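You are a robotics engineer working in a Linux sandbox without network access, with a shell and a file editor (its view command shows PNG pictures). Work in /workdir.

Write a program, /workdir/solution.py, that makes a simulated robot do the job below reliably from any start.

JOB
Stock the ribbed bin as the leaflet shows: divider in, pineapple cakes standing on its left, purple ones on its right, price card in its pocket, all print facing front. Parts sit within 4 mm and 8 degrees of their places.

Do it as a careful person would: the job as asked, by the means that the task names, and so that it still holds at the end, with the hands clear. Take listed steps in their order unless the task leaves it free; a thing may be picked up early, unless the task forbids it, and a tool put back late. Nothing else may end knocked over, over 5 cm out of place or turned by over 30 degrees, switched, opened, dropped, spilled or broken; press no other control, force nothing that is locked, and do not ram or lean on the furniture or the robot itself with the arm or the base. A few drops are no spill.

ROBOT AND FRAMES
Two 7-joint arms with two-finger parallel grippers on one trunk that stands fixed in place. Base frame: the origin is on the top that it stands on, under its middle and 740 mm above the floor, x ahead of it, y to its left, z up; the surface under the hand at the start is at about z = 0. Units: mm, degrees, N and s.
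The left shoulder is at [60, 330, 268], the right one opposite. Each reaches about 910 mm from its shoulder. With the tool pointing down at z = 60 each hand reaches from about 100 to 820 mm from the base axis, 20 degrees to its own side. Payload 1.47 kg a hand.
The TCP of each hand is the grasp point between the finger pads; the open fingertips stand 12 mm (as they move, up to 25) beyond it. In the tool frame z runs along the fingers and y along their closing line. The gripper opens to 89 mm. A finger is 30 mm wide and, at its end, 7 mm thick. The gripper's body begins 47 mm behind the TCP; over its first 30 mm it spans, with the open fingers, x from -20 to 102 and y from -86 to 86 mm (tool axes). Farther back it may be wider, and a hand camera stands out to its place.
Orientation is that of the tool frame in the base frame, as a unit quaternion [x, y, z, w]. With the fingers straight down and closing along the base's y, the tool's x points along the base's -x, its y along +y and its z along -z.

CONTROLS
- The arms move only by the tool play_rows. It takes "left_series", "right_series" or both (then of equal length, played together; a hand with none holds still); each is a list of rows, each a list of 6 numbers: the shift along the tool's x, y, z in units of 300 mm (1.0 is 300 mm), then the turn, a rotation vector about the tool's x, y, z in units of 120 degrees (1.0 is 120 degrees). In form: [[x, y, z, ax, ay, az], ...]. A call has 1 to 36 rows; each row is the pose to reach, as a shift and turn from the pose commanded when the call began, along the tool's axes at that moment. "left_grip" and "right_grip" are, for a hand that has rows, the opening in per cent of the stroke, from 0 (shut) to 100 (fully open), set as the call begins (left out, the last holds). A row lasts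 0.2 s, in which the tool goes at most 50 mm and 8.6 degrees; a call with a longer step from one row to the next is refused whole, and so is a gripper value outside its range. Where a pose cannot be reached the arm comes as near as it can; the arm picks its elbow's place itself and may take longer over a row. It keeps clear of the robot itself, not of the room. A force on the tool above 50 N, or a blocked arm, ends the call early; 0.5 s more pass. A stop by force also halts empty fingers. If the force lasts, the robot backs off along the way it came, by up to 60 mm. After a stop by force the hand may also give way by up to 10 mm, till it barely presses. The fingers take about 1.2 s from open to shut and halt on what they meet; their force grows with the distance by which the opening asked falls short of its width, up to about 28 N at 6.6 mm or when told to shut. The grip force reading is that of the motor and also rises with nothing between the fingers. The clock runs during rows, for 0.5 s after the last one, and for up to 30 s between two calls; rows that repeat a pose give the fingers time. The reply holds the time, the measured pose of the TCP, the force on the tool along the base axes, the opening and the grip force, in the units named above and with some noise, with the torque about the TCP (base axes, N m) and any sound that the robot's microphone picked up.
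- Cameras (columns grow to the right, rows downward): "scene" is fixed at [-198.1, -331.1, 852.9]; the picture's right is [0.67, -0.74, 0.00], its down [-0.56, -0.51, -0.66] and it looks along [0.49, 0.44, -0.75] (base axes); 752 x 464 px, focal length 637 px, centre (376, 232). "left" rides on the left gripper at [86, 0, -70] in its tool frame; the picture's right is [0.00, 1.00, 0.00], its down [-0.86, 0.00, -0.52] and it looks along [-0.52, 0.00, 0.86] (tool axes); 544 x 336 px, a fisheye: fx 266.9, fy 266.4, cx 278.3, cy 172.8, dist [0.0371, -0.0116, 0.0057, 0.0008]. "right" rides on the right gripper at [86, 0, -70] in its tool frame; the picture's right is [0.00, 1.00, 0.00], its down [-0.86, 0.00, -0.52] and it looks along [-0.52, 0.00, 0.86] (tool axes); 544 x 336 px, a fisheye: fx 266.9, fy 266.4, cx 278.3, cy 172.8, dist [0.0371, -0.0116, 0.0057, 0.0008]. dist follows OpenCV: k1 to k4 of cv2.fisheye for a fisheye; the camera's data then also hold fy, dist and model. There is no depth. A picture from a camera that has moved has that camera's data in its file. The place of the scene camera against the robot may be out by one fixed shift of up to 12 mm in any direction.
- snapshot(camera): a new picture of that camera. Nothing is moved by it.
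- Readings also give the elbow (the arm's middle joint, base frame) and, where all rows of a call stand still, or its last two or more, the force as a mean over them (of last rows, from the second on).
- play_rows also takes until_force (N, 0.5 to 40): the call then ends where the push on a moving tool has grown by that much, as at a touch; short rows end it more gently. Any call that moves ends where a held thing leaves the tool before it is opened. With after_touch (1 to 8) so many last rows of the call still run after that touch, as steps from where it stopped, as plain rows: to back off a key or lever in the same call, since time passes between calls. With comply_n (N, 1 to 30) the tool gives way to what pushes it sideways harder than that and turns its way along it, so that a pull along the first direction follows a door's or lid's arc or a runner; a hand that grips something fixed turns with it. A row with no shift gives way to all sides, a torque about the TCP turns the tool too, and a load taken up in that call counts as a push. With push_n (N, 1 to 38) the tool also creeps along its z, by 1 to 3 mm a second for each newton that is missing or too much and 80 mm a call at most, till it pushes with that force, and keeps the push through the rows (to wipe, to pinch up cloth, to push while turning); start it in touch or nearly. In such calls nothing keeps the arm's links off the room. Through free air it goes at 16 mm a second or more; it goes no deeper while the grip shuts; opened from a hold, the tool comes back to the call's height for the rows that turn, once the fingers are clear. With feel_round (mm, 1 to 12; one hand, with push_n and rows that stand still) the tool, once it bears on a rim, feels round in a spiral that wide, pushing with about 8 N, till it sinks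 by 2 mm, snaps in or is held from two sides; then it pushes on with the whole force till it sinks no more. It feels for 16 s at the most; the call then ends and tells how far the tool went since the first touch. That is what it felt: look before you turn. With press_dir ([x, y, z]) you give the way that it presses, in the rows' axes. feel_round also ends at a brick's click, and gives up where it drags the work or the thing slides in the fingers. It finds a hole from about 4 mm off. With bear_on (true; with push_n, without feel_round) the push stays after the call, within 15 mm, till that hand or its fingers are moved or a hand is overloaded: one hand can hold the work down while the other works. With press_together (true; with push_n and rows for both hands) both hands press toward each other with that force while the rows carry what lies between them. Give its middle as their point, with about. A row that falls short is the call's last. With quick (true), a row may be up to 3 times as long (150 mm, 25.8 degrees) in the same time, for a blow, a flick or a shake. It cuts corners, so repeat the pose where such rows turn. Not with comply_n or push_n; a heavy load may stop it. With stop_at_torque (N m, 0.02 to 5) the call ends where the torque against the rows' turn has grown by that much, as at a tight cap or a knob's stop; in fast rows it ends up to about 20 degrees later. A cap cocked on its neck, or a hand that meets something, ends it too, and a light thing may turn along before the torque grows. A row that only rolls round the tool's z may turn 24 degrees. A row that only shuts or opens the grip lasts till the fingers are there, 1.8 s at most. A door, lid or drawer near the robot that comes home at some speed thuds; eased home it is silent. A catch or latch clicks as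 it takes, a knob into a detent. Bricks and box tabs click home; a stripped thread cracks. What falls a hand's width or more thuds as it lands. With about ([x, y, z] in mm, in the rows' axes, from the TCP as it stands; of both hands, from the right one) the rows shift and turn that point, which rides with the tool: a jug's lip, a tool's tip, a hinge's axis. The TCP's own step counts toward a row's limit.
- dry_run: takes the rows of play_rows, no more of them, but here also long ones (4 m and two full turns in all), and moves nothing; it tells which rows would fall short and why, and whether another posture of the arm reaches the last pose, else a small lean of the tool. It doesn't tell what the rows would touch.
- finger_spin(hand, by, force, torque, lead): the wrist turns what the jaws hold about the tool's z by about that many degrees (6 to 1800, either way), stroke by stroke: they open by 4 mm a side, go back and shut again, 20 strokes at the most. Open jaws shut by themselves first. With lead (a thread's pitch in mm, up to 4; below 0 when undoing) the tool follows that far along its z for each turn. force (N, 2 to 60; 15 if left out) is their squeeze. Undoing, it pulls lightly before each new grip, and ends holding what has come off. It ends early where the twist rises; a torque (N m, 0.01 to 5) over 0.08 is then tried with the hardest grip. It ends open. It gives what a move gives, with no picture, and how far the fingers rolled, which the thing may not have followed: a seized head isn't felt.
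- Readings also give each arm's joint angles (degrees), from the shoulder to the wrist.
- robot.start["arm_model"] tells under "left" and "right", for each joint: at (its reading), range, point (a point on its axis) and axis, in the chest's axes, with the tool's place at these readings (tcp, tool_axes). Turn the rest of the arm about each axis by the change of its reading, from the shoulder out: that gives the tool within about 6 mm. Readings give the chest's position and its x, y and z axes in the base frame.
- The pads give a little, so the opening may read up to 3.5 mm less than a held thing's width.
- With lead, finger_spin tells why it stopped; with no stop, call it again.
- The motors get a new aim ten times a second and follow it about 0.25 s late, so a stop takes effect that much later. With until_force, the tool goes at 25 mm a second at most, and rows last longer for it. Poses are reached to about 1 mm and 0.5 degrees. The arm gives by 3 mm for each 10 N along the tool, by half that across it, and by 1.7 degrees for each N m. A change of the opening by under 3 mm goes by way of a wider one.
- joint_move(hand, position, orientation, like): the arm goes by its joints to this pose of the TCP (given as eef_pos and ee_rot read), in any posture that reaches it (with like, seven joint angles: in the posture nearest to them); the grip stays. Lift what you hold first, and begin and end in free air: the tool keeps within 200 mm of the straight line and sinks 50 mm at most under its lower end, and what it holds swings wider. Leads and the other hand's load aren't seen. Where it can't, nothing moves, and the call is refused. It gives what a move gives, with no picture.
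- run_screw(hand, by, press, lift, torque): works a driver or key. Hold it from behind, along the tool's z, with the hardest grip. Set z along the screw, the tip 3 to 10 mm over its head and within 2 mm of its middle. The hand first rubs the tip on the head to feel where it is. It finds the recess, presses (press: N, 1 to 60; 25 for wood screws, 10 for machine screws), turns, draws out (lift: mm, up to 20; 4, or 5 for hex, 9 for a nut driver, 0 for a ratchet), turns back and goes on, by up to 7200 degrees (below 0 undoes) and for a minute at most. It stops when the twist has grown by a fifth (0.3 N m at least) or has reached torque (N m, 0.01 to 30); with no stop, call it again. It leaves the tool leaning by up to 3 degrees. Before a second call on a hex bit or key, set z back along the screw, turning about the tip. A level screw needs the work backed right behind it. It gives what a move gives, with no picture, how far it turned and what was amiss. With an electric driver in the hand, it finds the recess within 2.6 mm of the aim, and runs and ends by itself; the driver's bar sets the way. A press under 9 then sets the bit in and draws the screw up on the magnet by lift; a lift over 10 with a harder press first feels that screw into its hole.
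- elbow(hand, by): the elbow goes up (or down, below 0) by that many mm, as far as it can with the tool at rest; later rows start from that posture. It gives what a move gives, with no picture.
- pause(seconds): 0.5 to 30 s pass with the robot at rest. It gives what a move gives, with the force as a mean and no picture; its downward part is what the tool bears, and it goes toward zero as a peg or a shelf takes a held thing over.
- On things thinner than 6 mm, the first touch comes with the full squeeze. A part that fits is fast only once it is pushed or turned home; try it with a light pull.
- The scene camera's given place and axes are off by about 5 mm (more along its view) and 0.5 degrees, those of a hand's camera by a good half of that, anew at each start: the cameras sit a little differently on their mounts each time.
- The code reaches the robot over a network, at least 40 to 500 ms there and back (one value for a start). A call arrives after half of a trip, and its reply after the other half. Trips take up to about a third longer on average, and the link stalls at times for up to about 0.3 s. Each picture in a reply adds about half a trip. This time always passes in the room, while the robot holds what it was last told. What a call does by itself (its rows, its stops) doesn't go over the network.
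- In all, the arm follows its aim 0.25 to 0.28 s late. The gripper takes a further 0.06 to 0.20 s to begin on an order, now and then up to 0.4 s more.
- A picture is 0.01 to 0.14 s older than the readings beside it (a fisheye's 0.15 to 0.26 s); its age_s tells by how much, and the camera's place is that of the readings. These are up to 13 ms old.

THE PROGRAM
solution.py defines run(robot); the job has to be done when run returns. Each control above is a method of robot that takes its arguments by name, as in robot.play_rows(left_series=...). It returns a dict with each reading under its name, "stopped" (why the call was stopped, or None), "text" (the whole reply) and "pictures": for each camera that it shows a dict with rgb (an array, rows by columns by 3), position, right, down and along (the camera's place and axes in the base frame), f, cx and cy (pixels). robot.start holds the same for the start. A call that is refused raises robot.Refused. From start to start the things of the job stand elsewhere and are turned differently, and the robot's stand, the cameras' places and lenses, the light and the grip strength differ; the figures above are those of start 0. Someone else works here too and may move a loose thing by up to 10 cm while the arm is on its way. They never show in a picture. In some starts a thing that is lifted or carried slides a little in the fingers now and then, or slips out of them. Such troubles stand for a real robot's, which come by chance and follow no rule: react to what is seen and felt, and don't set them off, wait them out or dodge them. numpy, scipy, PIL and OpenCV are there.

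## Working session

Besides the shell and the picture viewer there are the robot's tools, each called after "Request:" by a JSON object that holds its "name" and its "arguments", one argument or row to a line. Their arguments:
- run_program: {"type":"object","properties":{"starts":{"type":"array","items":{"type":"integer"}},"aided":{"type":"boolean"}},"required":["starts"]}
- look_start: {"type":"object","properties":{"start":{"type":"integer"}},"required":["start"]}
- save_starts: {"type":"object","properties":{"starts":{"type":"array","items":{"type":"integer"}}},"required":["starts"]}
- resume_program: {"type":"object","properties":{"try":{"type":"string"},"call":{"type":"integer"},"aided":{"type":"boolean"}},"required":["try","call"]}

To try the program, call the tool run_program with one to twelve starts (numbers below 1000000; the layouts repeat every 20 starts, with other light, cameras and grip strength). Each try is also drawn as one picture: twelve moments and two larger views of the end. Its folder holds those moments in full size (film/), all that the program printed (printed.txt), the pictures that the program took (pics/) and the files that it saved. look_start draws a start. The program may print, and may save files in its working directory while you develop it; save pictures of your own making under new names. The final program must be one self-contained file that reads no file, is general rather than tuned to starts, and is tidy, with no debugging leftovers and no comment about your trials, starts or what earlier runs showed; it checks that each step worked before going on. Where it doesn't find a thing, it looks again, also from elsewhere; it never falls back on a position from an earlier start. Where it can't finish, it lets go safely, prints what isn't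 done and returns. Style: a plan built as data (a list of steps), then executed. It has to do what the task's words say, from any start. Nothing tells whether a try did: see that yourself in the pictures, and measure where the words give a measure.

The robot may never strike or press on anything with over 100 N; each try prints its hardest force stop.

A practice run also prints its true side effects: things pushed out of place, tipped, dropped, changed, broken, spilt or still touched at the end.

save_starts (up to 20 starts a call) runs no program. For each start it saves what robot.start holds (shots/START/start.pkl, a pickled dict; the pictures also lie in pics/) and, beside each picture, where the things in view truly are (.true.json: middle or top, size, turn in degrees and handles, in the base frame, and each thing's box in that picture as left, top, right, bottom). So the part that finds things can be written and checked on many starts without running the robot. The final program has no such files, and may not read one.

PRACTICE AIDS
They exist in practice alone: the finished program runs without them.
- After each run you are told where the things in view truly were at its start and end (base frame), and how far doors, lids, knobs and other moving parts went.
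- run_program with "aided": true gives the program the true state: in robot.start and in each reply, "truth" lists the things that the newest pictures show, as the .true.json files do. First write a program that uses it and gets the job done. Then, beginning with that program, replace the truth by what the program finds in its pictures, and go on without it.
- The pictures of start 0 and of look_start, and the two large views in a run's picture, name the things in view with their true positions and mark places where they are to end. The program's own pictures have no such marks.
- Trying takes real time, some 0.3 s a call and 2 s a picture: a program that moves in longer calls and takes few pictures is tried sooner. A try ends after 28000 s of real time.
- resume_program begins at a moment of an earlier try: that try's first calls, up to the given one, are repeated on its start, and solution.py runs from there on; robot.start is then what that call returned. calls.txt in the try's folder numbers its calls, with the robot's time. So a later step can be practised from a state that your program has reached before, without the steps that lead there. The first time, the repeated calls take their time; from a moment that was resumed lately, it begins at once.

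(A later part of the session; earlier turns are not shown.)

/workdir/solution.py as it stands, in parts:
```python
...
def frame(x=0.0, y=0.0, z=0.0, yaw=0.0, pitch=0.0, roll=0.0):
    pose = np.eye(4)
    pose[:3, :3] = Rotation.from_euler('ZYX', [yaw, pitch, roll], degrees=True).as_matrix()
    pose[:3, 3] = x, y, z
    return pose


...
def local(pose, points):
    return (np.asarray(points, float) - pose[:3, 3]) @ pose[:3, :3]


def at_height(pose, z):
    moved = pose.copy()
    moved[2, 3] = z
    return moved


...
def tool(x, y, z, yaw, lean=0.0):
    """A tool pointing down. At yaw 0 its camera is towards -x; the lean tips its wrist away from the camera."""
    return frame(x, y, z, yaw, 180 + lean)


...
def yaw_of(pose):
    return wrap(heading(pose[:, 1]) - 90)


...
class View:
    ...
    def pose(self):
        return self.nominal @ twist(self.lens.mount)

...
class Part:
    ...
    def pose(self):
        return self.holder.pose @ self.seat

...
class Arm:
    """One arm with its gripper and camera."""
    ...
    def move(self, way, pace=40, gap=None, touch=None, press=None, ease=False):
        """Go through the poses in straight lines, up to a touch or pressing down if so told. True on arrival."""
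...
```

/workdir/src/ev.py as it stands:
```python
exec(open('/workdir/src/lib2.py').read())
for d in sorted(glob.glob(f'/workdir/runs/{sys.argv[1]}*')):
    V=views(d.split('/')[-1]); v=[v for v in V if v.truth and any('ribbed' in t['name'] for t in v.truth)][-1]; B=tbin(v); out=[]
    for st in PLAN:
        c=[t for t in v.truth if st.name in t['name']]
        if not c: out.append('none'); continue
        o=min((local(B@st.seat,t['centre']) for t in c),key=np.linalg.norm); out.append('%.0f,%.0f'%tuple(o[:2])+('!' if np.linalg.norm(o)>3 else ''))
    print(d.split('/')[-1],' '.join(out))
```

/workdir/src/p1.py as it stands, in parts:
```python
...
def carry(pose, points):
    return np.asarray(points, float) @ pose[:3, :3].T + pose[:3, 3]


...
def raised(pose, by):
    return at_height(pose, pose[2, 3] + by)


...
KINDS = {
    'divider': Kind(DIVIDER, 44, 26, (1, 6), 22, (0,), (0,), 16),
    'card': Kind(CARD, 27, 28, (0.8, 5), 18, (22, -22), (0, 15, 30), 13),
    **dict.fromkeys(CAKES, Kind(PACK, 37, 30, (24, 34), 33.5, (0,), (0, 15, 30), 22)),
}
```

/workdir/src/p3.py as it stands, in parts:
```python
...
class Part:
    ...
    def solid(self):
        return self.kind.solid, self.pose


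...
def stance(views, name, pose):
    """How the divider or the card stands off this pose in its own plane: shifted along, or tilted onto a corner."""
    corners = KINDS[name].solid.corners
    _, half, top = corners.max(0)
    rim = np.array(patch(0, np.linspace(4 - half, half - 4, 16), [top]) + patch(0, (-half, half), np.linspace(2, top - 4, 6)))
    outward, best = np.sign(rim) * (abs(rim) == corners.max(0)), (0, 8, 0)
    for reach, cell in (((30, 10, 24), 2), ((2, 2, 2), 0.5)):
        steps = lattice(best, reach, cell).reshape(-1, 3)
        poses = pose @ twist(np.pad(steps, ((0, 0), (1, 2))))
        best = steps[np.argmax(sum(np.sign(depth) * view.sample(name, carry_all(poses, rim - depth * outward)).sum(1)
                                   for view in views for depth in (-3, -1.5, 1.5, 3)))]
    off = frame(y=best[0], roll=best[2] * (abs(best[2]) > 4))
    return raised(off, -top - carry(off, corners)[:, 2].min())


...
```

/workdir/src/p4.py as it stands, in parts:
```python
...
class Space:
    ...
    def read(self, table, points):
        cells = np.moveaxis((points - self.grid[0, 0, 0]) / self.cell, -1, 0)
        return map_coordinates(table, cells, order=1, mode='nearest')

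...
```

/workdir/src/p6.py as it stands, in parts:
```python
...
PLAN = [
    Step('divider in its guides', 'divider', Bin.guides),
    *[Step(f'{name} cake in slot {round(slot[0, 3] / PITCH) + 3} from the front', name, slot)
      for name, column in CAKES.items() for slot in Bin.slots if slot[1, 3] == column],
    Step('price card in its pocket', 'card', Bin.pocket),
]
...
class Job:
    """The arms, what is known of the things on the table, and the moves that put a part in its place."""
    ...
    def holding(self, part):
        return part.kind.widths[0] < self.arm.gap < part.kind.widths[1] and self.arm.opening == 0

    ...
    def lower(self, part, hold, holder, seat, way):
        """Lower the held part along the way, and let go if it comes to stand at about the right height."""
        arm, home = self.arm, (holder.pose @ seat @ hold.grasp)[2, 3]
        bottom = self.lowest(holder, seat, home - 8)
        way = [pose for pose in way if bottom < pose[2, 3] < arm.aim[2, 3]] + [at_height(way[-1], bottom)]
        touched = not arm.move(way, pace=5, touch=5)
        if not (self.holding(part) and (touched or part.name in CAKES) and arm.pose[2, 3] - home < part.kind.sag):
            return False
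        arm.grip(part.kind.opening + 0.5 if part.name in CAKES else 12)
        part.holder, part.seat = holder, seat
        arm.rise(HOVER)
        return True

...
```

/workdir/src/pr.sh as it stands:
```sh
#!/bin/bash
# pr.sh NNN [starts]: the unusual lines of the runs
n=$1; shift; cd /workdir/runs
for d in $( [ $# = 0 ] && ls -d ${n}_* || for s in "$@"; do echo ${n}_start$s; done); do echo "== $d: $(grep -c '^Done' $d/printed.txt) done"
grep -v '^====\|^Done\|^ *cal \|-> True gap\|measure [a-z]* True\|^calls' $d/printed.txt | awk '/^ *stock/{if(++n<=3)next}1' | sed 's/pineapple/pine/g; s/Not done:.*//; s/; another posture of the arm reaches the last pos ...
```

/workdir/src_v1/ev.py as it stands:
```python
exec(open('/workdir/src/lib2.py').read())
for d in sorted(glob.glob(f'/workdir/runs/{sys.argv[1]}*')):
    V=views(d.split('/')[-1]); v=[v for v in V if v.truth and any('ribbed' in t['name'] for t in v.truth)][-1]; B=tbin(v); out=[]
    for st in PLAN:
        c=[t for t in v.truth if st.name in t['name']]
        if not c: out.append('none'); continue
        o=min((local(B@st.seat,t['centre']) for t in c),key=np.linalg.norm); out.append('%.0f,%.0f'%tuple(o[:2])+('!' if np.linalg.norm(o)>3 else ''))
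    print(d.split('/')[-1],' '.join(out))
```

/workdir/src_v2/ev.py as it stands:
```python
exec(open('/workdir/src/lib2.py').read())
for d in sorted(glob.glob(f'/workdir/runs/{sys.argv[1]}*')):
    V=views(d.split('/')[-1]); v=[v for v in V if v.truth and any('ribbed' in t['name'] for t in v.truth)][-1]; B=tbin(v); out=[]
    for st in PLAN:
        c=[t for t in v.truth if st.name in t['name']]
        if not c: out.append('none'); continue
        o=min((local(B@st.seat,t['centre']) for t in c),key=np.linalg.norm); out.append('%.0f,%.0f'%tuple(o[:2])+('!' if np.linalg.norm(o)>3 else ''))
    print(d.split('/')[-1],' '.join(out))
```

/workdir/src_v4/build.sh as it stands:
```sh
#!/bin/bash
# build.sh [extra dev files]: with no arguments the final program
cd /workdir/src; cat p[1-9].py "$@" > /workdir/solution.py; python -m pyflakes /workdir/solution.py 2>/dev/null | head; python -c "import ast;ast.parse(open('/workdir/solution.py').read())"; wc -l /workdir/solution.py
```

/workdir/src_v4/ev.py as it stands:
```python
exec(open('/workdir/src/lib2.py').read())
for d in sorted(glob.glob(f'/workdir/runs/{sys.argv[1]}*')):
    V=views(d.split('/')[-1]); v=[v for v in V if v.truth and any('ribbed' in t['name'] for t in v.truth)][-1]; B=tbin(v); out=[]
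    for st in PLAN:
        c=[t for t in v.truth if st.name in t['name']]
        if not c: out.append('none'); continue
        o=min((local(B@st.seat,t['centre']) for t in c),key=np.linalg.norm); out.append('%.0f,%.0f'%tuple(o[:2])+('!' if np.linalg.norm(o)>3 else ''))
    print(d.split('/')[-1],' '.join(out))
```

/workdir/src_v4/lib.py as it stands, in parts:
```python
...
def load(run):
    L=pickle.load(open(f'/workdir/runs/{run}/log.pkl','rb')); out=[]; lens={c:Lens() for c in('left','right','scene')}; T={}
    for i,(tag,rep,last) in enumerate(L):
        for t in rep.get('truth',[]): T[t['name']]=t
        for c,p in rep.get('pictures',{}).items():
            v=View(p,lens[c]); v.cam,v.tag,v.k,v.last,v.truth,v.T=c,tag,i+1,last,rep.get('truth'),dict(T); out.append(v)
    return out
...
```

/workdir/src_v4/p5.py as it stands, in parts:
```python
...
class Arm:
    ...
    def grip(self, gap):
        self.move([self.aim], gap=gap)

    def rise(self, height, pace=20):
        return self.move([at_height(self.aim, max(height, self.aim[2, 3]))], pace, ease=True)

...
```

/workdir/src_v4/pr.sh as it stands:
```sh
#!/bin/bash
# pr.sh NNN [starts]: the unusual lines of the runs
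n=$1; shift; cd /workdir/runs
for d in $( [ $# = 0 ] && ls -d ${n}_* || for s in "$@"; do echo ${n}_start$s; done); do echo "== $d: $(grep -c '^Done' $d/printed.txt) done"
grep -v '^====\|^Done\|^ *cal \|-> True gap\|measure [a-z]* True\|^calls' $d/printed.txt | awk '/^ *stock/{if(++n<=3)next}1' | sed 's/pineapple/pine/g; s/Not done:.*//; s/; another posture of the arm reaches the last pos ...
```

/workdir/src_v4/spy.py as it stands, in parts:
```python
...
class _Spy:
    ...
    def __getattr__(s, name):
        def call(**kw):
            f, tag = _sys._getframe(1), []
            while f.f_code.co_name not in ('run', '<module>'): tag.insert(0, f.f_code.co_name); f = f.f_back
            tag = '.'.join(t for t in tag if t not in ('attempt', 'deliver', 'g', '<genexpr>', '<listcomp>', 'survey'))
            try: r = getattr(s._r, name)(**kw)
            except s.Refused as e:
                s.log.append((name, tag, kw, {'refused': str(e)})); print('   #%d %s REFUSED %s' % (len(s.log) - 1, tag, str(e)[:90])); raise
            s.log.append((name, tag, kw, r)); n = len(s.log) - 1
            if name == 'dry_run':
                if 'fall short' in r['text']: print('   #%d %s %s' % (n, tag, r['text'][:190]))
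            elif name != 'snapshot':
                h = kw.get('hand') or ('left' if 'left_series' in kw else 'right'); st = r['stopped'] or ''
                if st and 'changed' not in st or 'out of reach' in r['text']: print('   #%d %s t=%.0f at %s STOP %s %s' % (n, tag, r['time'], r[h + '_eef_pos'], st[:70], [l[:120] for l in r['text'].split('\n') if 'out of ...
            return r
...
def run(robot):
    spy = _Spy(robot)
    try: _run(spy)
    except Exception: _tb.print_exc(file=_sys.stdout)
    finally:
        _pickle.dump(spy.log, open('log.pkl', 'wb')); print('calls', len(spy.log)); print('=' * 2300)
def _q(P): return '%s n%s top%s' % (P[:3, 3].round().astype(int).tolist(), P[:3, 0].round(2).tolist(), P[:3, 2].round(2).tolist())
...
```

```bash
cd /workdir/src; cat > x3.py <<'E'


def run(robot):
    arm = Arm(robot, 'right'); arm.opening = 0
    B = frame(361, 126, 0, -5) @ frame(8.5)
    base = tool(229.1, 116.3, 113, yaw_of(arm.pose))
    def probe(dx, dy, yaw=0):
        p = base @ frame(yaw=yaw); p[:3, 3] += B[:3, :3] @ [dx, dy, 0]
        arm.move([at_height(arm.aim, 130)], pace=10)
        arm.move([at_height(p, 130), at_height(p, 130)], pace=5, ease=True); a = local(B, arm.pose[:3, 3]); out = []
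        arm.move([at_height(p, 85)], pace=5, touch=5); out.append(local(B, arm.pose[:3, 3]).round(1).tolist())
        for _ in range(4):
            if arm.pose[2, 3] > 106:
                arm.move([at_height(arm.aim, 85)], pace=5, touch=5); out.append(local(B, arm.pose[:3, 3]).round(1).tolist())
        print('%+.1f %+.1f %+.1f' % (dx, dy, yaw), a[:2].round(1), *out, (arm.force @ B[:3, :3]).round(1))
    for c in ((0, 0), (0, 2), (0, -2), (0, 3), (0, -3), (1.5, 0), (-1.5, 0), (2.2, 0), (-2.2, 0), (1.5, 2), (-1.5, -2), (0, 0, 1.5), (0, 0, -1.5), (0, 0)): probe(*c)
E
cat p[1-5].py x3.py > ../solution.py
```

```text
(no output)
```

Request:
{"name": "resume_program", "arguments": {
  "try": "027_start641",
  "call": 493,
  "aided": true
}}

```text
start 641: the program ran to its end; ended at 855 s after 79 calls; force stops 0; side effects: face card is still touched; picture: runs/029_start641/film.png
truly, at the start (base frame, mm): ribbed cake bin middle [356.0, 127.0, 53.0], turned -95.0 degrees; bin divider middle [382.0, 504.0, 52.0], turned -93.0 degrees; sleeved price card middle [385.0, -195.0, 37.0], turned -180.0 degrees; purple yam cake pack middle [289.0, 407.0, 45.0], turned -93.0 degrees; pineapple cake pack middle [333.0, 405.0, 45.0], turned -93.0 degrees; pineapple cake pack middle [377.0, 403.0, 45.0], turned 87.0 degrees; purple yam cake pack middle [421.0, 401.0, 45.0], turned -93.0 degrees; pineapple cake pack middle [465.0, 399.0, 45.0], turned -93.0 degrees; purple yam cake pack middle [297.0, -95.0, 45.0], turned 90.0 degrees; pineapple cake pack middle [341.0, -95.0, 45.0], turned -90.0 degrees; purple yam cake pack middle [385.0, -95.0, 45.0], turned -90.0 degrees; pineapple cake pack middle [429.0, -95.0, 45.0], turned -90.0 degrees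; purple yam cake pack middle [473.0, -95.0, 45.0], turned -90.0 degrees; brown cake tray middle [379.0, 438.0, 23.0], turned -93.0 degrees; blue cake tray middle [385.0, -130.0, 23.0], turned -90.0 degrees; cake display leaflet middle [626.0, 140.0, 133.0], turned -90.0 degrees
truly, at the end (base frame, mm): ribbed cake bin middle [361.0, 127.0, 53.0], turned -95.0 degrees; bin divider middle [366.0, 127.0, 48.0], turned -95.0 degrees; sleeved price card middle [231.0, 138.0, 67.0], turned -95.0 degrees; purple yam cake pack middle [322.0, 75.0, 41.0], turned -95.0 degrees; pineapple cake pack middle [375.0, 178.0, 41.0], turned -95.0 degrees; pineapple cake pack middle [331.0, 182.0, 41.0], turned -95.0 degrees; purple yam cake pack middle [278.0, 78.0, 41.0], turned -95.0 degrees; pineapple cake pack middle [287.0, 186.0, 41.0], turned -95.0 degrees; purple yam cake pack middle [451.0, 65.0, 41.0], turned -95.0 degrees; pineapple cake pack middle [463.0, 172.0, 41.0], turned -95.0 degrees; purple yam cake pack middle [366.0, 70.0, 41.0], turned -95.0 degrees; pineapple cake pack middle [419.0, 175.0, 41.0], turned -95.0 degrees; purple yam cake pack middle [409.0, 68.0, 41.0], turned -95.0 degrees; brown cake tray middle [379.0, 438.0, 23.0], turned -93.0 degrees; blue cake tray middle [385.0, -130.0, 23.0], turned -90.0 degrees; cake display leaflet middle [626.0, 140.0, 133.0], turned -90.0 degrees
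+0.0 +0.0 +0.0 [-139.3  -21.4] [-139.2, -20.9, 92.6] [ 0.3 -0.1  1.1]
+0.0 +2.0 +0.0 [-139.3  -19.3] [-139.5, -19.1, 110.2] [-139.3, -19.0, 108.7] [-139.1, -19.3, 108.5] [-139.2, -19.0, 107.6] [-139.2, -18.6, 107.8] [-0.7  0.5  0.4]
+0.0 -2.0 +0.0 [-139.4  -23.3] [-139.6, -23.4, 110.2] [-139.0, -23.3, 92.6] [ 0.1 -0.5  1.4]
+0.0 +3.0 +0.0 [-139.1  -19.1] [-140.1, -18.6, 113.1] [-139.9, -17.9, 112.8] [-139.8, -17.7, 112.3] [-139.7, -18.3, 111.0] [-139.8, -17.8, 110.0] [-0.2  0.2  0.6]
+0.0 -3.0 +0.0 [-138.7  -25.2] [-138.4, -25.1, 109.0] [-138.4, -24.8, 111.3] [-138.3, -24.5, 111.2] [-138.4, -24.2, 110.9] [-139.0, -25.0, 108.1] [-0.8  0.5  0.5]
+1.5 +0.0 +0.0 [-137.4  -22. ] [-137.7, -20.9, 110.4] [-137.5, -21.1, 110.5] [-137.3, -21.2, 110.4] [-137.5, -21.3, 110.2] [-137.4, -20.7, 110.2] [-1.1  1.2  0.6]
-1.5 +0.0 +0.0 [-140.1  -21.8] [-139.5, -21.3, 108.7] [-139.8, -21.1, 107.4] [-139.8, -21.3, 107.5] [-140.0, -21.8, 91.4] [ 0.  -0.3  1.4]
+2.2 +0.0 +0.0 [-137.6  -21.1] [-138.7, -20.3, 110.2] [-138.5, -20.7, 110.2] [-138.5, -20.2, 110.1] [-138.3, -20.5, 110.2] [-137.9, -21.1, 110.2] [-1.5  0.4  1.4]
-2.2 +0.0 +0.0 [-140.2  -20.7] [-140.3, -20.5, 107.9] [-140.5, -20.4, 91.3] [ 0.6 -1.1  0.5]
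+1.5 +2.0 +0.0 [-138.   -19.5] [-138.6, -18.7, 110.1] [-138.5, -19.0, 110.0] [-138.3, -18.4, 110.0] [-138.2, -18.9, 109.9] [-138.1, -18.8, 109.7] [-1.3  0.1  1. ]
-1.5 -2.0 +0.0 [-140.3  -23.9] [-140.2, -22.6, 90.8] [-0.4  0.6  1.2]
+0.0 +0.0 +1.5 [-138.6  -22.2] [-140.2, -21.6, 108.8] [-139.4, -21.1, 107.9] [-139.4, -21.6, 107.9] [-139.1, -21.4, 108.2] [-139.1, -21.4, 108.3] [-1.   0.2  0.6]
+0.0 +0.0 -1.5 [-139.   -21.9] [-139.6, -22.2, 107.8] [-139.5, -22.1, 107.7] [-139.5, -22.1, 107.5] [-139.4, -22.1, 107.4] [-139.2, -21.3, 107.0] [-1.1 -0.1  0.6]
+0.0 +0.0 +0.0 [-139.6  -22.3] [-139.2, -21.6, 91.0] [-0.4 -0.8  0.6]
```

```bash
cd /workdir/src; cat > x3.py <<'E'


def run(robot):
    arm = Arm(robot, 'right'); arm.opening = 0
    B = frame(361, 126, 0, -5) @ frame(8.5)
    base = tool(229.1, 116.3, 113, yaw_of(arm.pose))
    def at(): return local(B, arm.pose[:3, 3]).round(1).tolist()
    def probe(S, dx, dy, yaw=0):
        p = base @ frame(yaw=yaw); p[:3, 3] += B[:3, :3] @ [dx, dy, 0]
        arm.move([at_height(arm.aim, 130)], pace=10)
        arm.move([at_height(p, 130), at_height(p, 130)], pace=5, ease=True); a = local(B, arm.pose[:3, 3]); out = []; t = arm.reply['time']
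        if S == 'feel':
            arm.move([at_height(p, 85)], pace=5, touch=4); out.append(at())
            if arm.pose[2, 3] > 104:
                arm.reply = robot.play_rows(right_series=[[0] * 6] * 2, push_n=5, feel_round=3); arm.aim = arm.pose; out += [at(), [l[:200] for l in arm.reply['text'].split('\n') if 'fe' in l or 'stop' in l]]
        if S == 'wiggle':
            arm.move([at_height(p, 85)], pace=5, touch=4); out.append(at())
            if arm.pose[2, 3] > 104:
                q = at_height(p, arm.aim[2, 3])
                arm.move([q @ frame(x, y) for x, y in ((0, 0), (0, 2), (0, -2), (2.5, 0), (2.5, 2), (2.5, -2), (-2.5, 0), (-2.5, 2), (-2.5, -2), (0, 0))], pace=1.5, press=3); arm.aim = arm.pose; out.append(at())
        if S == 'corner':
            c = p @ frame(-22, 0, 55)    # middle of the lower edge
            def tilt(angle, z): return at_height(c @ frame(pitch=angle), z) @ frame(22, 0, -55)
            arm.move([tilt(12, 76)], pace=5, ease=True)
            arm.move([tilt(12, 57), tilt(0, 45), tilt(0, 30)], pace=3, touch=8); out.append(at())
        print(S, '%+.1f %+.1f %+.1f' % (dx, dy, yaw), a[:2].round(1), *out, '%.0f s' % (arm.reply['time'] - t), round(local(B, np.array(next(t['middle'] for t in robot.snapshot(camera='right')['truth'] if 'ribbed' in t['name'])))[0] + 8.5, 1) if (dx, dy, yaw) == C[-1] else '')
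    C = ((0, 2.5, 0), (0, -3, 0), (1.5, 0, 0), (-2, 0, 0), (2.5, 0, 0), (1.5, 2, 0), (0, 0, 1.5), (0, 0, -1.5))
    for S in ('corner', 'wiggle', 'feel'):
        for c in C:
            try: probe(S, *c)
            except (KeyError, StopIteration, robot.Refused) as e: print(S, c, repr(e))
E
cat p[1-5].py x3.py > ../solution.py; python - <<'E'
import pickle
L=pickle.load(open('/workdir/runs/027_start641/log.pkl','rb')); print(L[492][3]['truth'][0])
E
```

```text
{'name': 'ribbed cake bin', 'centre': [361.0, 127.0, 53.0], 'size': [220.0, 271.0, 105.0], 'yaw': -95.0, 'tilt': 0, 'foot_top_z': [0.0, 105.0]}
```

Request:
{"name": "resume_program", "arguments": {
  "try": "027_start641",
  "call": 493,
  "aided": true
}}

```text
start 641: the program ran to its end; ended at 966 s after 95 calls; force stops 0; side effects: face card is still touched; picture: runs/030_start641/film.png
truly, at the start (base frame, mm): ribbed cake bin middle [356.0, 127.0, 53.0], turned -95.0 degrees; bin divider middle [382.0, 504.0, 52.0], turned -93.0 degrees; sleeved price card middle [385.0, -195.0, 37.0], turned -180.0 degrees; purple yam cake pack middle [289.0, 407.0, 45.0], turned -93.0 degrees; pineapple cake pack middle [333.0, 405.0, 45.0], turned -93.0 degrees; pineapple cake pack middle [377.0, 403.0, 45.0], turned 87.0 degrees; purple yam cake pack middle [421.0, 401.0, 45.0], turned -93.0 degrees; pineapple cake pack middle [465.0, 399.0, 45.0], turned -93.0 degrees; purple yam cake pack middle [297.0, -95.0, 45.0], turned 90.0 degrees; pineapple cake pack middle [341.0, -95.0, 45.0], turned -90.0 degrees; purple yam cake pack middle [385.0, -95.0, 45.0], turned -90.0 degrees; pineapple cake pack middle [429.0, -95.0, 45.0], turned -90.0 degrees; purple yam cake pack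 middle [473.0, -95.0, 45.0], turned -90.0 degrees; brown cake tray middle [379.0, 438.0, 23.0], turned -93.0 degrees; blue cake tray middle [385.0, -130.0, 23.0], turned -90.0 degrees; cake display leaflet middle [626.0, 140.0, 133.0], turned -90.0 degrees
truly, at the end (base frame, mm): ribbed cake bin middle [361.0, 128.0, 53.0], turned -95.0 degrees; bin divider middle [366.0, 128.0, 48.0], turned -95.0 degrees; sleeved price card middle [230.0, 139.0, 69.0], turned -95.0 degrees; purple yam cake pack middle [322.0, 78.0, 41.0], turned -95.0 degrees; pineapple cake pack middle [376.0, 178.0, 41.0], turned -95.0 degrees; pineapple cake pack middle [332.0, 182.0, 41.0], turned -95.0 degrees; purple yam cake pack middle [277.0, 80.0, 41.0], turned -95.0 degrees; pineapple cake pack middle [287.0, 188.0, 41.0], turned -95.0 degrees; purple yam cake pack middle [452.0, 67.0, 41.0], turned -95.0 degrees; pineapple cake pack middle [463.0, 172.0, 41.0], turned -95.0 degrees; purple yam cake pack middle [366.0, 72.0, 41.0], turned -95.0 degrees; pineapple cake pack middle [419.0, 174.0, 41.0], turned -95.0 degrees; purple yam cake pack middle [409.0, 69.0, 41.0], turned -95.0 degrees; brown cake tray middle [379.0, 438.0, 23.0], turned -93.0 degrees; blue cake tray middle [385.0, -130.0, 23.0], turned -90.0 degrees; cake display leaflet middle [626.0, 140.0, 133.0], turned -90.0 degrees
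corner +0.0 +2.5 +0.0 [-139.3  -18.9] [-139.3, -18.9, 92.5] 6 s 
corner +0.0 -3.0 +0.0 [-139.1  -23.6] [-139.3, -23.2, 92.3] 6 s 
corner +1.5 +0.0 +0.0 [-137.3  -21.8] [-138.1, -22.5, 92.6] 6 s 
corner -2.0 +0.0 +0.0 [-140.   -20.7] [-139.8, -21.0, 92.4] 6 s 
corner +2.5 +0.0 +0.0 [-138.2  -20.8] [-138.4, -21.0, 92.5] 6 s 
corner +1.5 +2.0 +0.0 [-136.2  -19.3] [-137.5, -19.8, 92.6] 6 s 
corner +0.0 +0.0 +1.5 [-138.3  -20. ] [-137.8, -24.6, 108.5] 5 s 
corner (0, 0, -1.5) KeyError('middle')
wiggle +0.0 +2.5 +0.0 [-140.3  -21.7] [-139.4, -20.0, 105.9] [-139.5, -19.5, 105.4] 8 s 
wiggle +0.0 -3.0 +0.0 [-139.6  -23.3] [-139.5, -22.1, 92.9] 3 s 
wiggle +1.5 +0.0 +0.0 [-137.9  -21.9] [-138.3, -21.6, 92.9] 3 s 
wiggle -2.0 +0.0 +0.0 [-140.6  -21.6] [-139.4, -22.1, 92.9] 3 s 
wiggle +2.5 +0.0 +0.0 [-136.7  -20.1] [-137.7, -19.5, 114.0] [-137.2, -21.9, 106.1] 8 s 
wiggle +1.5 +2.0 +0.0 [-137.4  -18.7] [-137.6, -18.9, 110.7] [-137.7, -20.0, 98.7] 8 s 
wiggle +0.0 +0.0 +1.5 [-138.2  -20. ] [-137.9, -19.9, 109.4] [-140.2, -22.1, 100.4] 8 s 
wiggle (0, 0, -1.5) KeyError('middle')
feel +0.0 +2.5 +0.0 [-139.  -18.] [-138.5, -17.2, 111.4] [-139.2, -21.1, 104.1] ['stopped in row 2 (right hand): it sank and bears again, or is held from two sides; the commanded pose is now the measured one'] 8 s 
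feel +0.0 -3.0 +0.0 [-138.1  -24.2] [-138.3, -24.1, 92.9] 3 s 
feel +1.5 +0.0 +0.0 [-137.3  -21.5] [-137.8, -20.9, 106.5] [-138.5, -23.2, 93.1] ['stopped in row 2 (right hand): it sank and bears again, or is held from two sides; the commanded pose is now the measured one'] 6 s 
feel -2.0 +0.0 +0.0 [-140.9  -20.6] [-140.8, -20.5, 115.0] [-139.7, -22.4, 92.9] ['stopped in row 2 (right hand): it sank and bears again, or is held from two sides; the commanded pose is now the measured one'] 6 s 
feel +2.5 +0.0 +0.0 [-136.1  -20.9] [-137.0, -20.8, 112.1] [-139.4, -22.0, 92.7] ['stopped in row 2 (right hand): it sank and bears again, or is held from two sides; the commanded pose is now the measured one'] 9 s 
feel +1.5 +2.0 +0.0 [-137.7  -19.3] [-137.9, -19.3, 107.1] [-137.5, -19.9, 92.5] ['stopped in row 2 (right hand): it sank and bears again, or is held from two sides; the commanded pose is now the measured one'] 6 s 
feel +0.0 +0.0 +1.5 [-139.5  -21.1] [-138.5, -21.4, 107.3] [-139.4, -21.7, 93.0] ['stopped in row 2 (right hand): it sank and bears again, or is held from two sides; the commanded pose is now the measured one'] 9 s 
feel (0, 0, -1.5) KeyError('middle')
```

```bash
cd /workdir/src; python - <<'E'
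p=open('p3.py').read()
p=p.replace('''    off = frame(y=best[0], roll=best[2] * (abs(best[2]) > 4))
    return raised(off, -top - carry(off, corners)[:, 2].min())
''','''    along, rise, tilt = best
    return frame(0, along, rise * (rise > 7), roll=tilt * (abs(tilt) > 4))
''').replace('''in its own plane: shifted along, or tilted onto a corner."""
    corners = KINDS[name].solid.corners
    _, half, top = corners.max(0)
''','''in its own plane: shifted along, raised or tilted."""
    corner = KINDS[name].solid.corners.max(0)
    _, half, top = corner
''').replace("(abs(rim) == corners.max(0))","(abs(rim) == corner)")
open('p3.py','w').write(p)
p=open('p5.py').read()
p=p.replace('''    def rise(self,''','''    def feel(self):
        """Press down lightly and feel round for an opening."""
        self.reply = self.robot.play_rows(**{self.hand + '_series': [[0] * 6] * 2}, push_n=5, feel_round=3,
                                          press_dir=(-self.aim[2, :3]).tolist())
        self.aim = self.pose

    def rise(self,''')
open('p5.py','w').write(p)
p=open('p6.py').read()
p=p.replace('''        touched = not arm.move(way, pace=5, touch=5)
''','''        touched = not arm.move(way, pace=5, touch=5)
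        for _ in range(2):
            if part.name == 'card' and self.holding(part) and 8 < arm.pose[2, 3] - home < 26:
                arm.feel()
                touched = not arm.move([at_height(arm.aim, bottom)], pace=5, touch=5)
''')
open('p6.py','w').write(p)
p=open('spy.py').read()
p=p.replace("if st and 'changed' not in st or","if st and 'changed' not in st or 'feel_round' in kw or")
open('spy.py','w').write(p)
E
cat > card.py <<'E'


# ================================================================ development only: only the divider and the card, each several times
_plan = PLAN[:]
PLAN[:] = [_plan[0], _plan[-1]]
_n = Counter()
_place0 = Job.place
def _place(job, part, hold, holder, seat):
    arm = job.arm; _n[part.name] += 1; n = _n[part.name]
    rng = np.random.default_rng([n, int(abs(arm.robot.start['right_wrist_force'][0]) * 100), int(arm.robot.start['right_eef_pos'][0])])
    if holder is job.bin and part.name == 'divider' and n == 1:
        d = rng.choice([-1, 1]) * rng.uniform(6, 14); hold.grasp[1, 3] += d; print('    FAKE SLIDE', part.name, round(d, 1))
    if holder is job.bin and part.name == 'card':
        if n == 1:
            arm.rise(arm.aim[2, 3] + 100); arm.move([arm.aim] * 4, gap=7); arm.grip(0); print('    DROP', part.name)
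        elif n == 2:
            d = rng.choice([-1, 1]) * rng.uniform(2, 9); hold.grasp[1, 3] += d; e = rng.uniform(-2, 2); hold.grasp[0, 3] += e; print('    FAKE SLIDE', part.name, round(d, 1), round(e, 1))
    return _place0(job, part, hold, holder, seat)
Job.place = _place
E
./build.sh card.py spy.py; sed -i "s/print('=' \* 2300)/print(' ' * 2300)/" spy.py; ./build.sh card.py spy.py
```

```text
1683 /workdir/solution.py
1683 /workdir/solution.py
```

Request:
{"name": "run_program", "arguments": {
  "starts": [655,657,658,651,653,649],
  "aided": true
}}

```text
start 655: the program ran to its end; ended at 278 s after 156 calls; force stops 0; side effects: none; picture: runs/031_start655/film.png
truly, at the start (base frame, mm): ribbed cake bin middle [279.0, 190.0, 53.0], turned -102.0 degrees; bin divider middle [335.0, 526.0, 52.0], turned -90.0 degrees; sleeved price card middle [335.0, -145.0, 37.0], turned -180.0 degrees; purple yam cake pack middle [247.0, 425.0, 45.0], turned -90.0 degrees; pineapple cake pack middle [291.0, 425.0, 45.0], turned -90.0 degrees; pineapple cake pack middle [335.0, 425.0, 45.0], turned 90.0 degrees; purple yam cake pack middle [379.0, 425.0, 45.0], turned -90.0 degrees; pineapple cake pack middle [423.0, 425.0, 45.0], turned -90.0 degrees; purple yam cake pack middle [247.0, -45.0, 45.0], turned 90.0 degrees; pineapple cake pack middle [291.0, -45.0, 45.0], turned -90.0 degrees; purple yam cake pack middle [335.0, -45.0, 45.0], turned -90.0 degrees; pineapple cake pack middle [379.0, -45.0, 45.0], turned -90.0 degrees; purple yam cake pack middle [423.0, -45.0, 45.0], turned -90.0 degrees; brown cake tray middle [335.0, 460.0, 23.0], turned -90.0 degrees; cake display leaflet middle [576.0, 190.0, 133.0], turned -90.0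 degrees; blue cake tray middle [335.0, -80.0, 23.0], turned -90.0 degrees
truly, at the end (base frame, mm): ribbed cake bin middle [288.0, 187.0, 53.0], turned -102.0 degrees; bin divider middle [293.0, 186.0, 48.0], turned -102.0 degrees; sleeved price card middle [160.0, 214.0, 65.0], turned -102.0 degrees; purple yam cake pack middle [247.0, 425.0, 45.0], turned -90.0 degrees; pineapple cake pack middle [291.0, 425.0, 45.0], turned -90.0 degrees; pineapple cake pack middle [335.0, 425.0, 45.0], turned 90.0 degrees; purple yam cake pack middle [379.0, 425.0, 45.0], turned -90.0 degrees; pineapple cake pack middle [423.0, 425.0, 45.0], turned -90.0 degrees; purple yam cake pack middle [247.0, -44.0, 45.0], turned 90.0 degrees; pineapple cake pack middle [291.0, -44.0, 45.0], turned -90.0 degrees; purple yam cake pack middle [335.0, -44.0, 45.0], turned -90.0 degrees; pineapple cake pack middle [379.0, -44.0, 45.0], turned -90.0 degrees; purple yam cake pack middle [423.0, -44.0, 45.0], turned -90.0 degrees; brown cake tray middle [335.0, 460.0, 23.0], turned -90.0 degrees
7.5] STOP stopped in row 2 (left hand): it sank and bears again, or is held from []
    stock bin [295.9, 185.8, 0.0, -11.8]: di(-4,0.0|0.0) ca(-139,1.0|1.8)
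Done: price card in its pocket
calls 157

start 657: the program ran to its end; ended at 358 s after 196 calls; force stops 0; side effects: none; picture: runs/031_start657/film.png
truly, at the start (base frame, mm): ribbed cake bin middle [363.0, 202.0, 53.0], turned -99.0 degrees; bin divider middle [385.0, 526.0, 52.0], turned -90.0 degrees; sleeved price card middle [385.0, -145.0, 37.0], turned -180.0 degrees; purple yam cake pack middle [297.0, 425.0, 45.0], turned -90.0 degrees; pineapple cake pack middle [341.0, 425.0, 45.0], turned -90.0 degrees; pineapple cake pack middle [385.0, 425.0, 45.0], turned 90.0 degrees; purple yam cake pack middle [429.0, 425.0, 45.0], turned -90.0 degrees; pineapple cake pack middle [473.0, 425.0, 45.0], turned -90.0 degrees; purple yam cake pack middle [297.0, -45.0, 45.0], turned 90.0 degrees; pineapple cake pack middle [341.0, -45.0, 45.0], turned -90.0 degrees; purple yam cake pack middle [385.0, -45.0, 45.0], turned -90.0 degrees; pineapple cake pack middle [429.0, -45.0, 45.0], turned -90.0 degrees; purple yam cake pack middle [473.0, -45.0, 45.0], turned -90.0 degrees; brown cake tray middle [385.0, 460.0, 23.0], turned -90.0 degrees; blue cake tray middle [385.0, -80.0, 23.0], turned -90.0 degrees; cake display leaflet middle [632.0, 169.0, 133.0], turned -91.0 degrees
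truly, at the end (base frame, mm): ribbed cake bin middle [368.0, 202.0, 53.0], turned -99.0 degrees; bin divider middle [373.0, 202.0, 48.0], turned -99.0 degrees; sleeved price card middle [239.0, 223.0, 65.0], turned -99.0 degrees; purple yam cake pack middle [297.0, 425.0, 45.0], turned -90.0 degrees; pineapple cake pack middle [341.0, 425.0, 45.0], turned -90.0 degrees; pineapple cake pack middle [385.0, 425.0, 45.0], turned 90.0 degrees; purple yam cake pack middle [429.0, 425.0, 45.0], turned -90.0 degrees; pineapple cake pack middle [473.0, 425.0, 45.0], turned -90.0 degrees; purple yam cake pack middle [297.0, -44.0, 45.0], turned 90.0 degrees; pineapple cake pack middle [341.0, -44.0, 45.0], turned -90.0 degrees; purple yam cake pack middle [385.0, -44.0, 45.0], turned -90.0 degrees; pineapple cake pack middle [429.0, -44.0, 45.0], turned -90.0 degrees; purple yam cake pack middle [473.0, -44.0, 45.0], turned -90.0 degrees; brown cake tray middle [385.0, 460.0, 23.0], turned -90.0 degrees
0|0.0)
    pick card [391.0, -144.2, 47.5, -90.0] right -90 15 -> True gap 1.4 t=327
    stock bin [376.8, 200.6, 0.0, -9.1]: di(-4,0.0|0.0) ca(-139,0.0|2.0)
Done: price card in its pocket
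calls 197

start 658: the program ran to its end; ended at 261 s after 155 calls; force stops 0; side effects: none; picture: runs/031_start658/film.png
truly, at the start (base frame, mm): ribbed cake bin middle [338.0, 152.0, 53.0], turned 108.0 degrees; bin divider middle [382.0, 486.0, 52.0], turned -92.0 degrees; sleeved price card middle [385.0, -195.0, 37.0], turned -180.0 degrees; purple yam cake pack middle [291.0, 389.0, 45.0], turned -92.0 degrees; pineapple cake pack middle [335.0, 387.0, 45.0], turned -92.0 degrees; pineapple cake pack middle [379.0, 386.0, 45.0], turned 88.0 degrees; purple yam cake pack middle [423.0, 384.0, 45.0], turned -92.0 degrees; pineapple cake pack middle [467.0, 382.0, 45.0], turned -92.0 degrees; purple yam cake pack middle [297.0, -95.0, 45.0], turned 90.0 degrees; pineapple cake pack middle [341.0, -95.0, 45.0], turned -90.0 degrees; purple yam cake pack middle [385.0, -95.0, 45.0], turned -90.0 degrees; pineapple cake pack middle [429.0, -95.0, 45.0], turned -90.0 degrees; purple yam cake pack middle [473.0, -95.0, 45.0], turned -90.0 degrees; brown cake tray middle [380.0, 421.0, 23.0], turned -92.0 degrees; blue cake tray middle [385.0, -130.0, 23.0], turned -90.0 degrees; cake display leaflet middle [626.0, 140.0, 133.0], turned -90.0 degrees
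truly, at the end (base frame, mm): ribbed cake bin middle [332.0, 155.0, 53.0], turned 108.0 degrees; bin divider middle [328.0, 154.0, 48.0], turned -72.0 degrees; sleeved price card middle [457.0, 195.0, 65.0], turned 108.0 degrees; purple yam cake pack middle [291.0, 389.0, 45.0], turned -92.0 degrees; pineapple cake pack middle [335.0, 387.0, 45.0], turned -92.0 degrees; pineapple cake pack middle [379.0, 386.0, 45.0], turned 88.0 degrees; purple yam cake pack middle [423.0, 384.0, 45.0], turned -92.0 degrees; pineapple cake pack middle [467.0, 382.0, 45.0], turned -92.0 degrees; purple yam cake pack middle [297.0, -95.0, 45.0], turned 90.0 degrees; pineapple cake pack middle [341.0, -95.0, 45.0], turned -90.0 degrees; purple yam cake pack middle [385.0, -95.0, 45.0], turned -90.0 degrees; pineapple cake pack middle [429.0, -95.0, 45.0], turned -90.0 degrees; purple yam cake pack middle [473.0, -94.0, 45.0], turned -90.0 degrees; brown cake tray middle [380.0, 421.0, 23.0], turned -92.0 degrees; blue cake tray middle [385.0, -130.0, 23.0], turned -90.0 degrees
.2] STOP stopped in row 2 (right hand): it sank and bears again, or is held fro []
    stock bin [324.1, 152.7, 0.0, -161.7]: di(-4,0.0|0.0) ca(-139,1.0|1.8)
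Done: price card in its pocket
calls 156

start 651: the program ran to its end; ended at 185 s after 115 calls; force stops 0; side effects: none; picture: runs/031_start651/film.png
truly, at the start (base frame, mm): ribbed cake bin middle [230.0, 38.0, 53.0], turned -76.0 degrees; bin divider middle [285.0, 376.0, 52.0], turned -90.0 degrees; sleeved price card middle [285.0, -295.0, 37.0], turned -180.0 degrees; purple yam cake pack middle [197.0, 275.0, 45.0], turned -90.0 degrees; pineapple cake pack middle [241.0, 275.0, 45.0], turned -90.0 degrees; pineapple cake pack middle [285.0, 275.0, 45.0], turned 90.0 degrees; purple yam cake pack middle [329.0, 275.0, 45.0], turned -90.0 degrees; pineapple cake pack middle [373.0, 275.0, 45.0], turned -90.0 degrees; purple yam cake pack middle [197.0, -195.0, 45.0], turned 90.0 degrees; pineapple cake pack middle [241.0, -195.0, 45.0], turned -90.0 degrees; purple yam cake pack middle [285.0, -195.0, 45.0], turned -90.0 degrees; pineapple cake pack middle [329.0, -195.0, 45.0], turned -90.0 degrees; purple yam cake pack middle [373.0, -195.0, 45.0], turned -90.0 degrees; brown cake tray middle [285.0, 310.0, 23.0], turned -90.0 degrees; cake display leaflet middle [526.0, 40.0, 133.0], turned -90.0 degrees; blue cake tray middle [285.0, -230.0, 23.0], turned -90.0 degrees
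truly, at the end (base frame, mm): ribbed cake bin middle [229.0, 36.0, 53.0], turned -76.0 degrees; bin divider middle [233.0, 37.0, 48.0], turned -76.0 degrees; sleeved price card middle [102.0, 5.0, 65.0], turned -76.0 degrees; purple yam cake pack middle [197.0, 275.0, 45.0], turned -90.0 degrees; pineapple cake pack middle [241.0, 275.0, 45.0], turned -90.0 degrees; pineapple cake pack middle [285.0, 275.0, 45.0], turned 90.0 degrees; purple yam cake pack middle [329.0, 275.0, 45.0], turned -90.0 degrees; pineapple cake pack middle [373.0, 275.0, 45.0], turned -90.0 degrees; purple yam cake pack middle [197.0, -194.0, 45.0], turned 90.0 degrees; pineapple cake pack middle [241.0, -194.0, 45.0], turned -90.0 degrees; purple yam cake pack middle [285.0, -194.0, 45.0], turned -90.0 degrees; pineapple cake pack middle [329.0, -194.0, 45.0], turned -90.0 degrees; purple yam cake pack middle [373.0, -194.0, 45.0], turned -90.0 degrees; blue cake tray middle [285.0, -229.0, 23.0], turned -90.0 degrees; brown cake tray middle [285.0, 310.0, 23.0], turned -90.0 degrees
 93.7] STOP stopped in row 2 (right hand): it sank and bears again, or is held fro []
    stock bin [237.6, 37.2, 0.0, 14.1]: di(-4,0.0|0.0) ca(-139,1.5|1.7)
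Done: price card in its pocket
calls 116

start 653: the program ran to its end; ended at 251 s after 155 calls; force stops 0; side effects: none; picture: runs/031_start653/film.png
truly, at the start (base frame, mm): ribbed cake bin middle [359.0, -42.0, 53.0], turned -86.0 degrees; bin divider middle [382.0, 318.0, 52.0], turned -92.0 degrees; sleeved price card middle [385.0, -345.0, 37.0], turned -180.0 degrees; purple yam cake pack middle [290.0, 220.0, 45.0], turned -92.0 degrees; pineapple cake pack middle [334.0, 218.0, 45.0], turned -92.0 degrees; pineapple cake pack middle [378.0, 217.0, 45.0], turned 88.0 degrees; purple yam cake pack middle [422.0, 215.0, 45.0], turned -92.0 degrees; pineapple cake pack middle [466.0, 213.0, 45.0], turned -92.0 degrees; purple yam cake pack middle [297.0, -245.0, 45.0], turned 90.0 degrees; pineapple cake pack middle [341.0, -245.0, 45.0], turned -90.0 degrees; purple yam cake pack middle [385.0, -245.0, 45.0], turned -90.0 degrees; pineapple cake pack middle [429.0, -245.0, 45.0], turned -90.0 degrees; purple yam cake pack middle [473.0, -245.0, 45.0], turned -90.0 degrees; blue cake tray middle [385.0, -280.0, 23.0], turned -90.0 degrees; brown cake tray middle [380.0, 252.0, 23.0], turned -92.0 degrees; cake display leaflet middle [626.0, -10.0, 133.0], turned -90.0 degrees
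truly, at the end (base frame, mm): ribbed cake bin middle [364.0, -42.0, 53.0], turned -85.0 degrees; bin divider middle [369.0, -42.0, 48.0], turned -85.0 degrees; sleeved price card middle [233.0, -53.0, 65.0], turned -86.0 degrees; purple yam cake pack middle [290.0, 220.0, 45.0], turned -92.0 degrees; pineapple cake pack middle [334.0, 218.0, 45.0], turned -92.0 degrees; pineapple cake pack middle [378.0, 217.0, 45.0], turned 88.0 degrees; purple yam cake pack middle [422.0, 215.0, 45.0], turned -92.0 degrees; pineapple cake pack middle [466.0, 213.0, 45.0], turned -92.0 degrees; purple yam cake pack middle [297.0, -244.0, 45.0], turned 90.0 degrees; pineapple cake pack middle [341.0, -244.0, 45.0], turned -90.0 degrees; purple yam cake pack middle [385.0, -244.0, 45.0], turned -90.0 degrees; pineapple cake pack middle [429.0, -244.0, 45.0], turned -90.0 degrees; purple yam cake pack middle [473.0, -244.0, 45.0], turned -90.0 degrees; blue cake tray middle [385.0, -279.0, 23.0], turned -90.0 degrees; brown cake tray middle [380.0, 252.0, 23.0], turned -92.0 degrees
 93.0] STOP stopped in row 2 (right hand): it sank and bears again, or is held fro []
    stock bin [372.5, -42.2, 0.0, 4.7]: di(-4,0.0|0.0) ca(-139,0.5|1.5)
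Done: price card in its pocket
calls 156

start 649: the program ran to its end; ended at 251 s after 154 calls; force stops 0; side effects: none; picture: runs/031_start649/film.png
truly, at the start (base frame, mm): ribbed cake bin middle [294.0, 181.0, 53.0], turned -77.0 degrees; bin divider middle [323.0, 527.0, 52.0], turned -89.0 degrees; sleeved price card middle [335.0, -145.0, 37.0], turned -180.0 degrees; purple yam cake pack middle [238.0, 424.0, 45.0], turned -89.0 degrees; pineapple cake pack middle [282.0, 425.0, 45.0], turned -89.0 degrees; pineapple cake pack middle [326.0, 426.0, 45.0], turned 91.0 degrees; purple yam cake pack middle [370.0, 427.0, 45.0], turned -89.0 degrees; pineapple cake pack middle [414.0, 429.0, 45.0], turned -89.0 degrees; purple yam cake pack middle [247.0, -45.0, 45.0], turned 90.0 degrees; pineapple cake pack middle [291.0, -45.0, 45.0], turned -90.0 degrees; purple yam cake pack middle [335.0, -45.0, 45.0], turned -90.0 degrees; pineapple cake pack middle [379.0, -45.0, 45.0], turned -90.0 degrees; purple yam cake pack middle [423.0, -45.0, 45.0], turned -90.0 degrees; cake display leaflet middle [576.0, 190.0, 133.0], turned -90.0 degrees; brown cake tray middle [325.0, 461.0, 23.0], turned -89.0 degrees; blue cake tray middle [335.0, -80.0, 23.0], turned -90.0 degrees
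truly, at the end (base frame, mm): ribbed cake bin middle [296.0, 180.0, 53.0], turned -77.0 degrees; bin divider middle [301.0, 181.0, 48.0], turned -77.0 degrees; sleeved price card middle [169.0, 151.0, 65.0], turned -77.0 degrees; purple yam cake pack middle [238.0, 424.0, 45.0], turned -89.0 degrees; pineapple cake pack middle [282.0, 425.0, 45.0], turned -89.0 degrees; pineapple cake pack middle [326.0, 426.0, 45.0], turned 91.0 degrees; purple yam cake pack middle [370.0, 427.0, 45.0], turned -89.0 degrees; pineapple cake pack middle [414.0, 429.0, 45.0], turned -89.0 degrees; purple yam cake pack middle [247.0, -45.0, 45.0], turned 90.0 degrees; pineapple cake pack middle [291.0, -45.0, 45.0], turned -90.0 degrees; purple yam cake pack middle [335.0, -45.0, 45.0], turned -90.0 degrees; pineapple cake pack middle [379.0, -45.0, 45.0], turned -90.0 degrees; purple yam cake pack middle [423.0, -45.0, 45.0], turned -90.0 degrees; brown cake tray middle [325.0, 461.0, 23.0], turned -89.0 degrees
91.7] STOP stopped in row 2 (right hand): it sank and bears again, or is held fro []
    stock bin [304.9, 181.8, 0.0, 13.3]: di(-4,0.0|0.0) ca(-139,1.5|1.7)
Done: price card in its pocket
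calls 155
```

```bash
cd /workdir/src; W=125 ./pr.sh 031 | grep -v 'stock b[lr].*pu\|LOST'; python ev.py 031 2>&1 | tail -8
```

```text
== 031_start649: 2 done
 FAKE SLIDE divider 9.3
 The divider did not go in and is put back.
 stock bin [299.9, 182.5, 0.0, 12.7]: 
 stock bin [304.4, 183.3, 0.0, 12.7]: di(-4,0.0|0.0)
 #112 pick.can_reach right: row 1 (row 1: joint 1 at its end; short by 34.0 mm and 11.0 degrees +ap)
 DROP card
 The card slipped out of the fingers.
 #131 pick.can_reach right: row 1 (row 1: joint 1 at its end; short by 34.0 mm and 11.0 degrees +ap)
 FAKE SLIDE card -7.8 -1.4
 #141 _place.place.lower.feel t=229 at [173.5, 130.1, 91.7] STOP stopped in row 2 (right hand): it sank and bears again, or i
 stock bin [304.9, 181.8, 0.0, 13.3]: di(-4,0.0|0.0) ca(-139,1.5|1.7)
 
== 031_start651: 2 done
 FAKE SLIDE divider 6.2
 DROP card
 The card slipped out of the fingers.
 FAKE SLIDE card -5.8 -0.7
 #102 _place.place.lower.feel t=165 at [108.0, -16.2, 93.7] STOP stopped in row 2 (right hand): it sank and bears again, or i
 stock bin [237.6, 37.2, 0.0, 14.1]: di(-4,0.0|0.0) ca(-139,1.5|1.7)
 
== 031_start653: 2 done
 FAKE SLIDE divider 10.4
 The divider did not go in and is put back.
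 stock bin [366.8, -41.1, 0.0, 4.4]: 
 stock bin [372.1, -40.8, 0.0, 4.5]: di(-4,0.0|0.0)
 DROP card
 The card slipped out of the fingers.
 FAKE SLIDE card -6.0 -1.4
 #142 _place.place.lower.feel t=232 at [234.7, -74.3, 93.0] STOP stopped in row 2 (right hand): it sank and bears again, or i
 stock bin [372.5, -42.2, 0.0, 4.7]: di(-4,0.0|0.0) ca(-139,0.5|1.5)
 
== 031_start655: 2 done
 FAKE SLIDE divider 10.9
 The divider did not go in and is put back.
 stock bin [287.0, 188.6, 0.0, -12.1]: 
 stock bin [292.3, 188.3, 0.0, -12.2]: di(-4,0.0|0.0)
 DROP card
 The card slipped out of the fingers.
 FAKE SLIDE card -5.2 2.0
 #143 _place.place.lower.feel t=255 at [153.0, 193.3, 97.5] STOP stopped in row 2 (left hand): it sank and bears again, or is
 stock bin [295.9, 185.8, 0.0, -11.8]: di(-4,0.0|0.0) ca(-139,1.0|1.8)
 
== 031_start657: 2 done
 FAKE SLIDE divider -13.5
 The divider did not go in and is put back.
 stock bin [371.9, 200.6, 0.0, -9.0]: 
 stock bin [377.0, 199.9, 0.0, -9.0]: di(-4,0.0|0.0)
 DROP card
 The card slipped out of the fingers.
 FAKE SLIDE card 7.0 1.2
 The card did not go in and is put back.
 #147 _place.place.lower.feel t=265 at [372.6, -146.1, 89.2] STOP  []
 #149 _place.place.lower.feel t=284 at [371.3, -146.0, 84.8] STOP  []
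 stock bin [376.3, 199.9, 0.0, -9.0]: di(-4,0.0|0.0)
 stock bin [376.8, 200.6, 0.0, -9.1]: di(-4,0.0|0.0) ca(-139,0.0|2.0)
 
== 031_start658: 2 done
 FAKE SLIDE divider -13.7
 The divider did not go in and is put back.
 stock bin [328.5, 152.7, 0.0, -162.6]: 
 stock bin [323.7, 151.8, 0.0, -162.4]: di(-4,0.0|0.0)
 DROP card
 The card slipped out of the fingers.
 FAKE SLIDE card -5.5 0.2
 #142 _place.place.lower.feel t=239 at [450.2, 216.7, 93.2] STOP stopped in row 2 (right hand): it sank and bears again, or i
 stock bin [324.1, 152.7, 0.0, -161.7]: di(-4,0.0|0.0) ca(-139,1.0|1.8)
 
031_start649 -0,-1 74,162! 32,179! 33,188! 77,188! 121,188! -23,-194! -65,-174! -21,-174! -63,-154! -19,-154! 1,0
031_start651 0,0 16,164! 60,164! 61,175! 105,175! 149,175! -12,-204! -54,-183! -10,-183! -51,-161! -7,-161! 0,1
031_start653 -0,-0 27,191! -16,203! 28,203! 28,208! 72,208! -6,-157! -49,-149! -5,-149! -49,-141! -5,-141! -1,0
031_start655 0,-1 -14,207! -56,189! -55,179! -11,179! 33,179! -2,-162! 42,-162! -1,-180! 43,-180! 87,-180! -0,-0
031_start657 1,-0 -28,183! -71,169! -27,169! -26,162! 18,162! 46,-173! 3,-186! 47,-186! 4,-200! 48,-200! 0,1
031_start658 -0,0 -28,187! 16,187! 60,187! 104,187! 65,214! -130,-181! -86,-181! -42,-181! 2,-181! -78,-136! -0,1
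```

```bash
cd /workdir/src; cat ev.py; python ev.py 027; awk 'length>125{print FILENAME": "FNR": "length}' p?.py
```

```text
exec(open('/workdir/src/lib2.py').read())
for d in sorted(glob.glob(f'/workdir/runs/{sys.argv[1]}*')):
    V=views(d.split('/')[-1]); v=[v for v in V if v.truth and any('ribbed' in t['name'] for t in v.truth)][-1]; B=tbin(v); out=[]
    for st in PLAN:
        c=[t for t in v.truth if st.name in t['name']]
        if not c: out.append('none'); continue
        o=min((local(B@st.seat,t['centre']) for t in c),key=np.linalg.norm); out.append('%.0f,%.0f'%tuple(o[:2])+('!' if np.linalg.norm(o)>3 else ''))
    print(d.split('/')[-1],' '.join(out))
027_start624 1,-0 1,-0 2,0 0,0 2,-2 0,-2 1,1 1,-0 1,-0 -1,1 43,1! 200,-324!
027_start628 1,-1 1,1 1,1 2,0 2,-0 -1,1 1,2 1,0 2,2 2,1 -0,0 0,-1
027_start638 -1,-1 1,-0 1,1 1,-2 1,0 1,-1 1,1 2,-0 2,0 2,0 -0,-1 0,-9!
027_start641 0,-0 1,1 1,-0 1,-1 1,-1 -0,-2 -1,1 0,0 1,-2 1,-1 1,-2 0,-1
027_start646 1,-1 1,1 1,0 0,-1 1,-1 -1,-1 1,1 1,1 1,0 2,1 -1,1 -1,-1
027_start649 0,0 1,0 1,-1 1,-1 1,0 -1,-1 1,-0 2,-1 1,-1 1,-1 0,-1 -1,-1
p2.py: 94: 126
p2.py: 208: 127
p3.py: 240: 126
p4.py: 25: 132
p7.py: 184: 131
```

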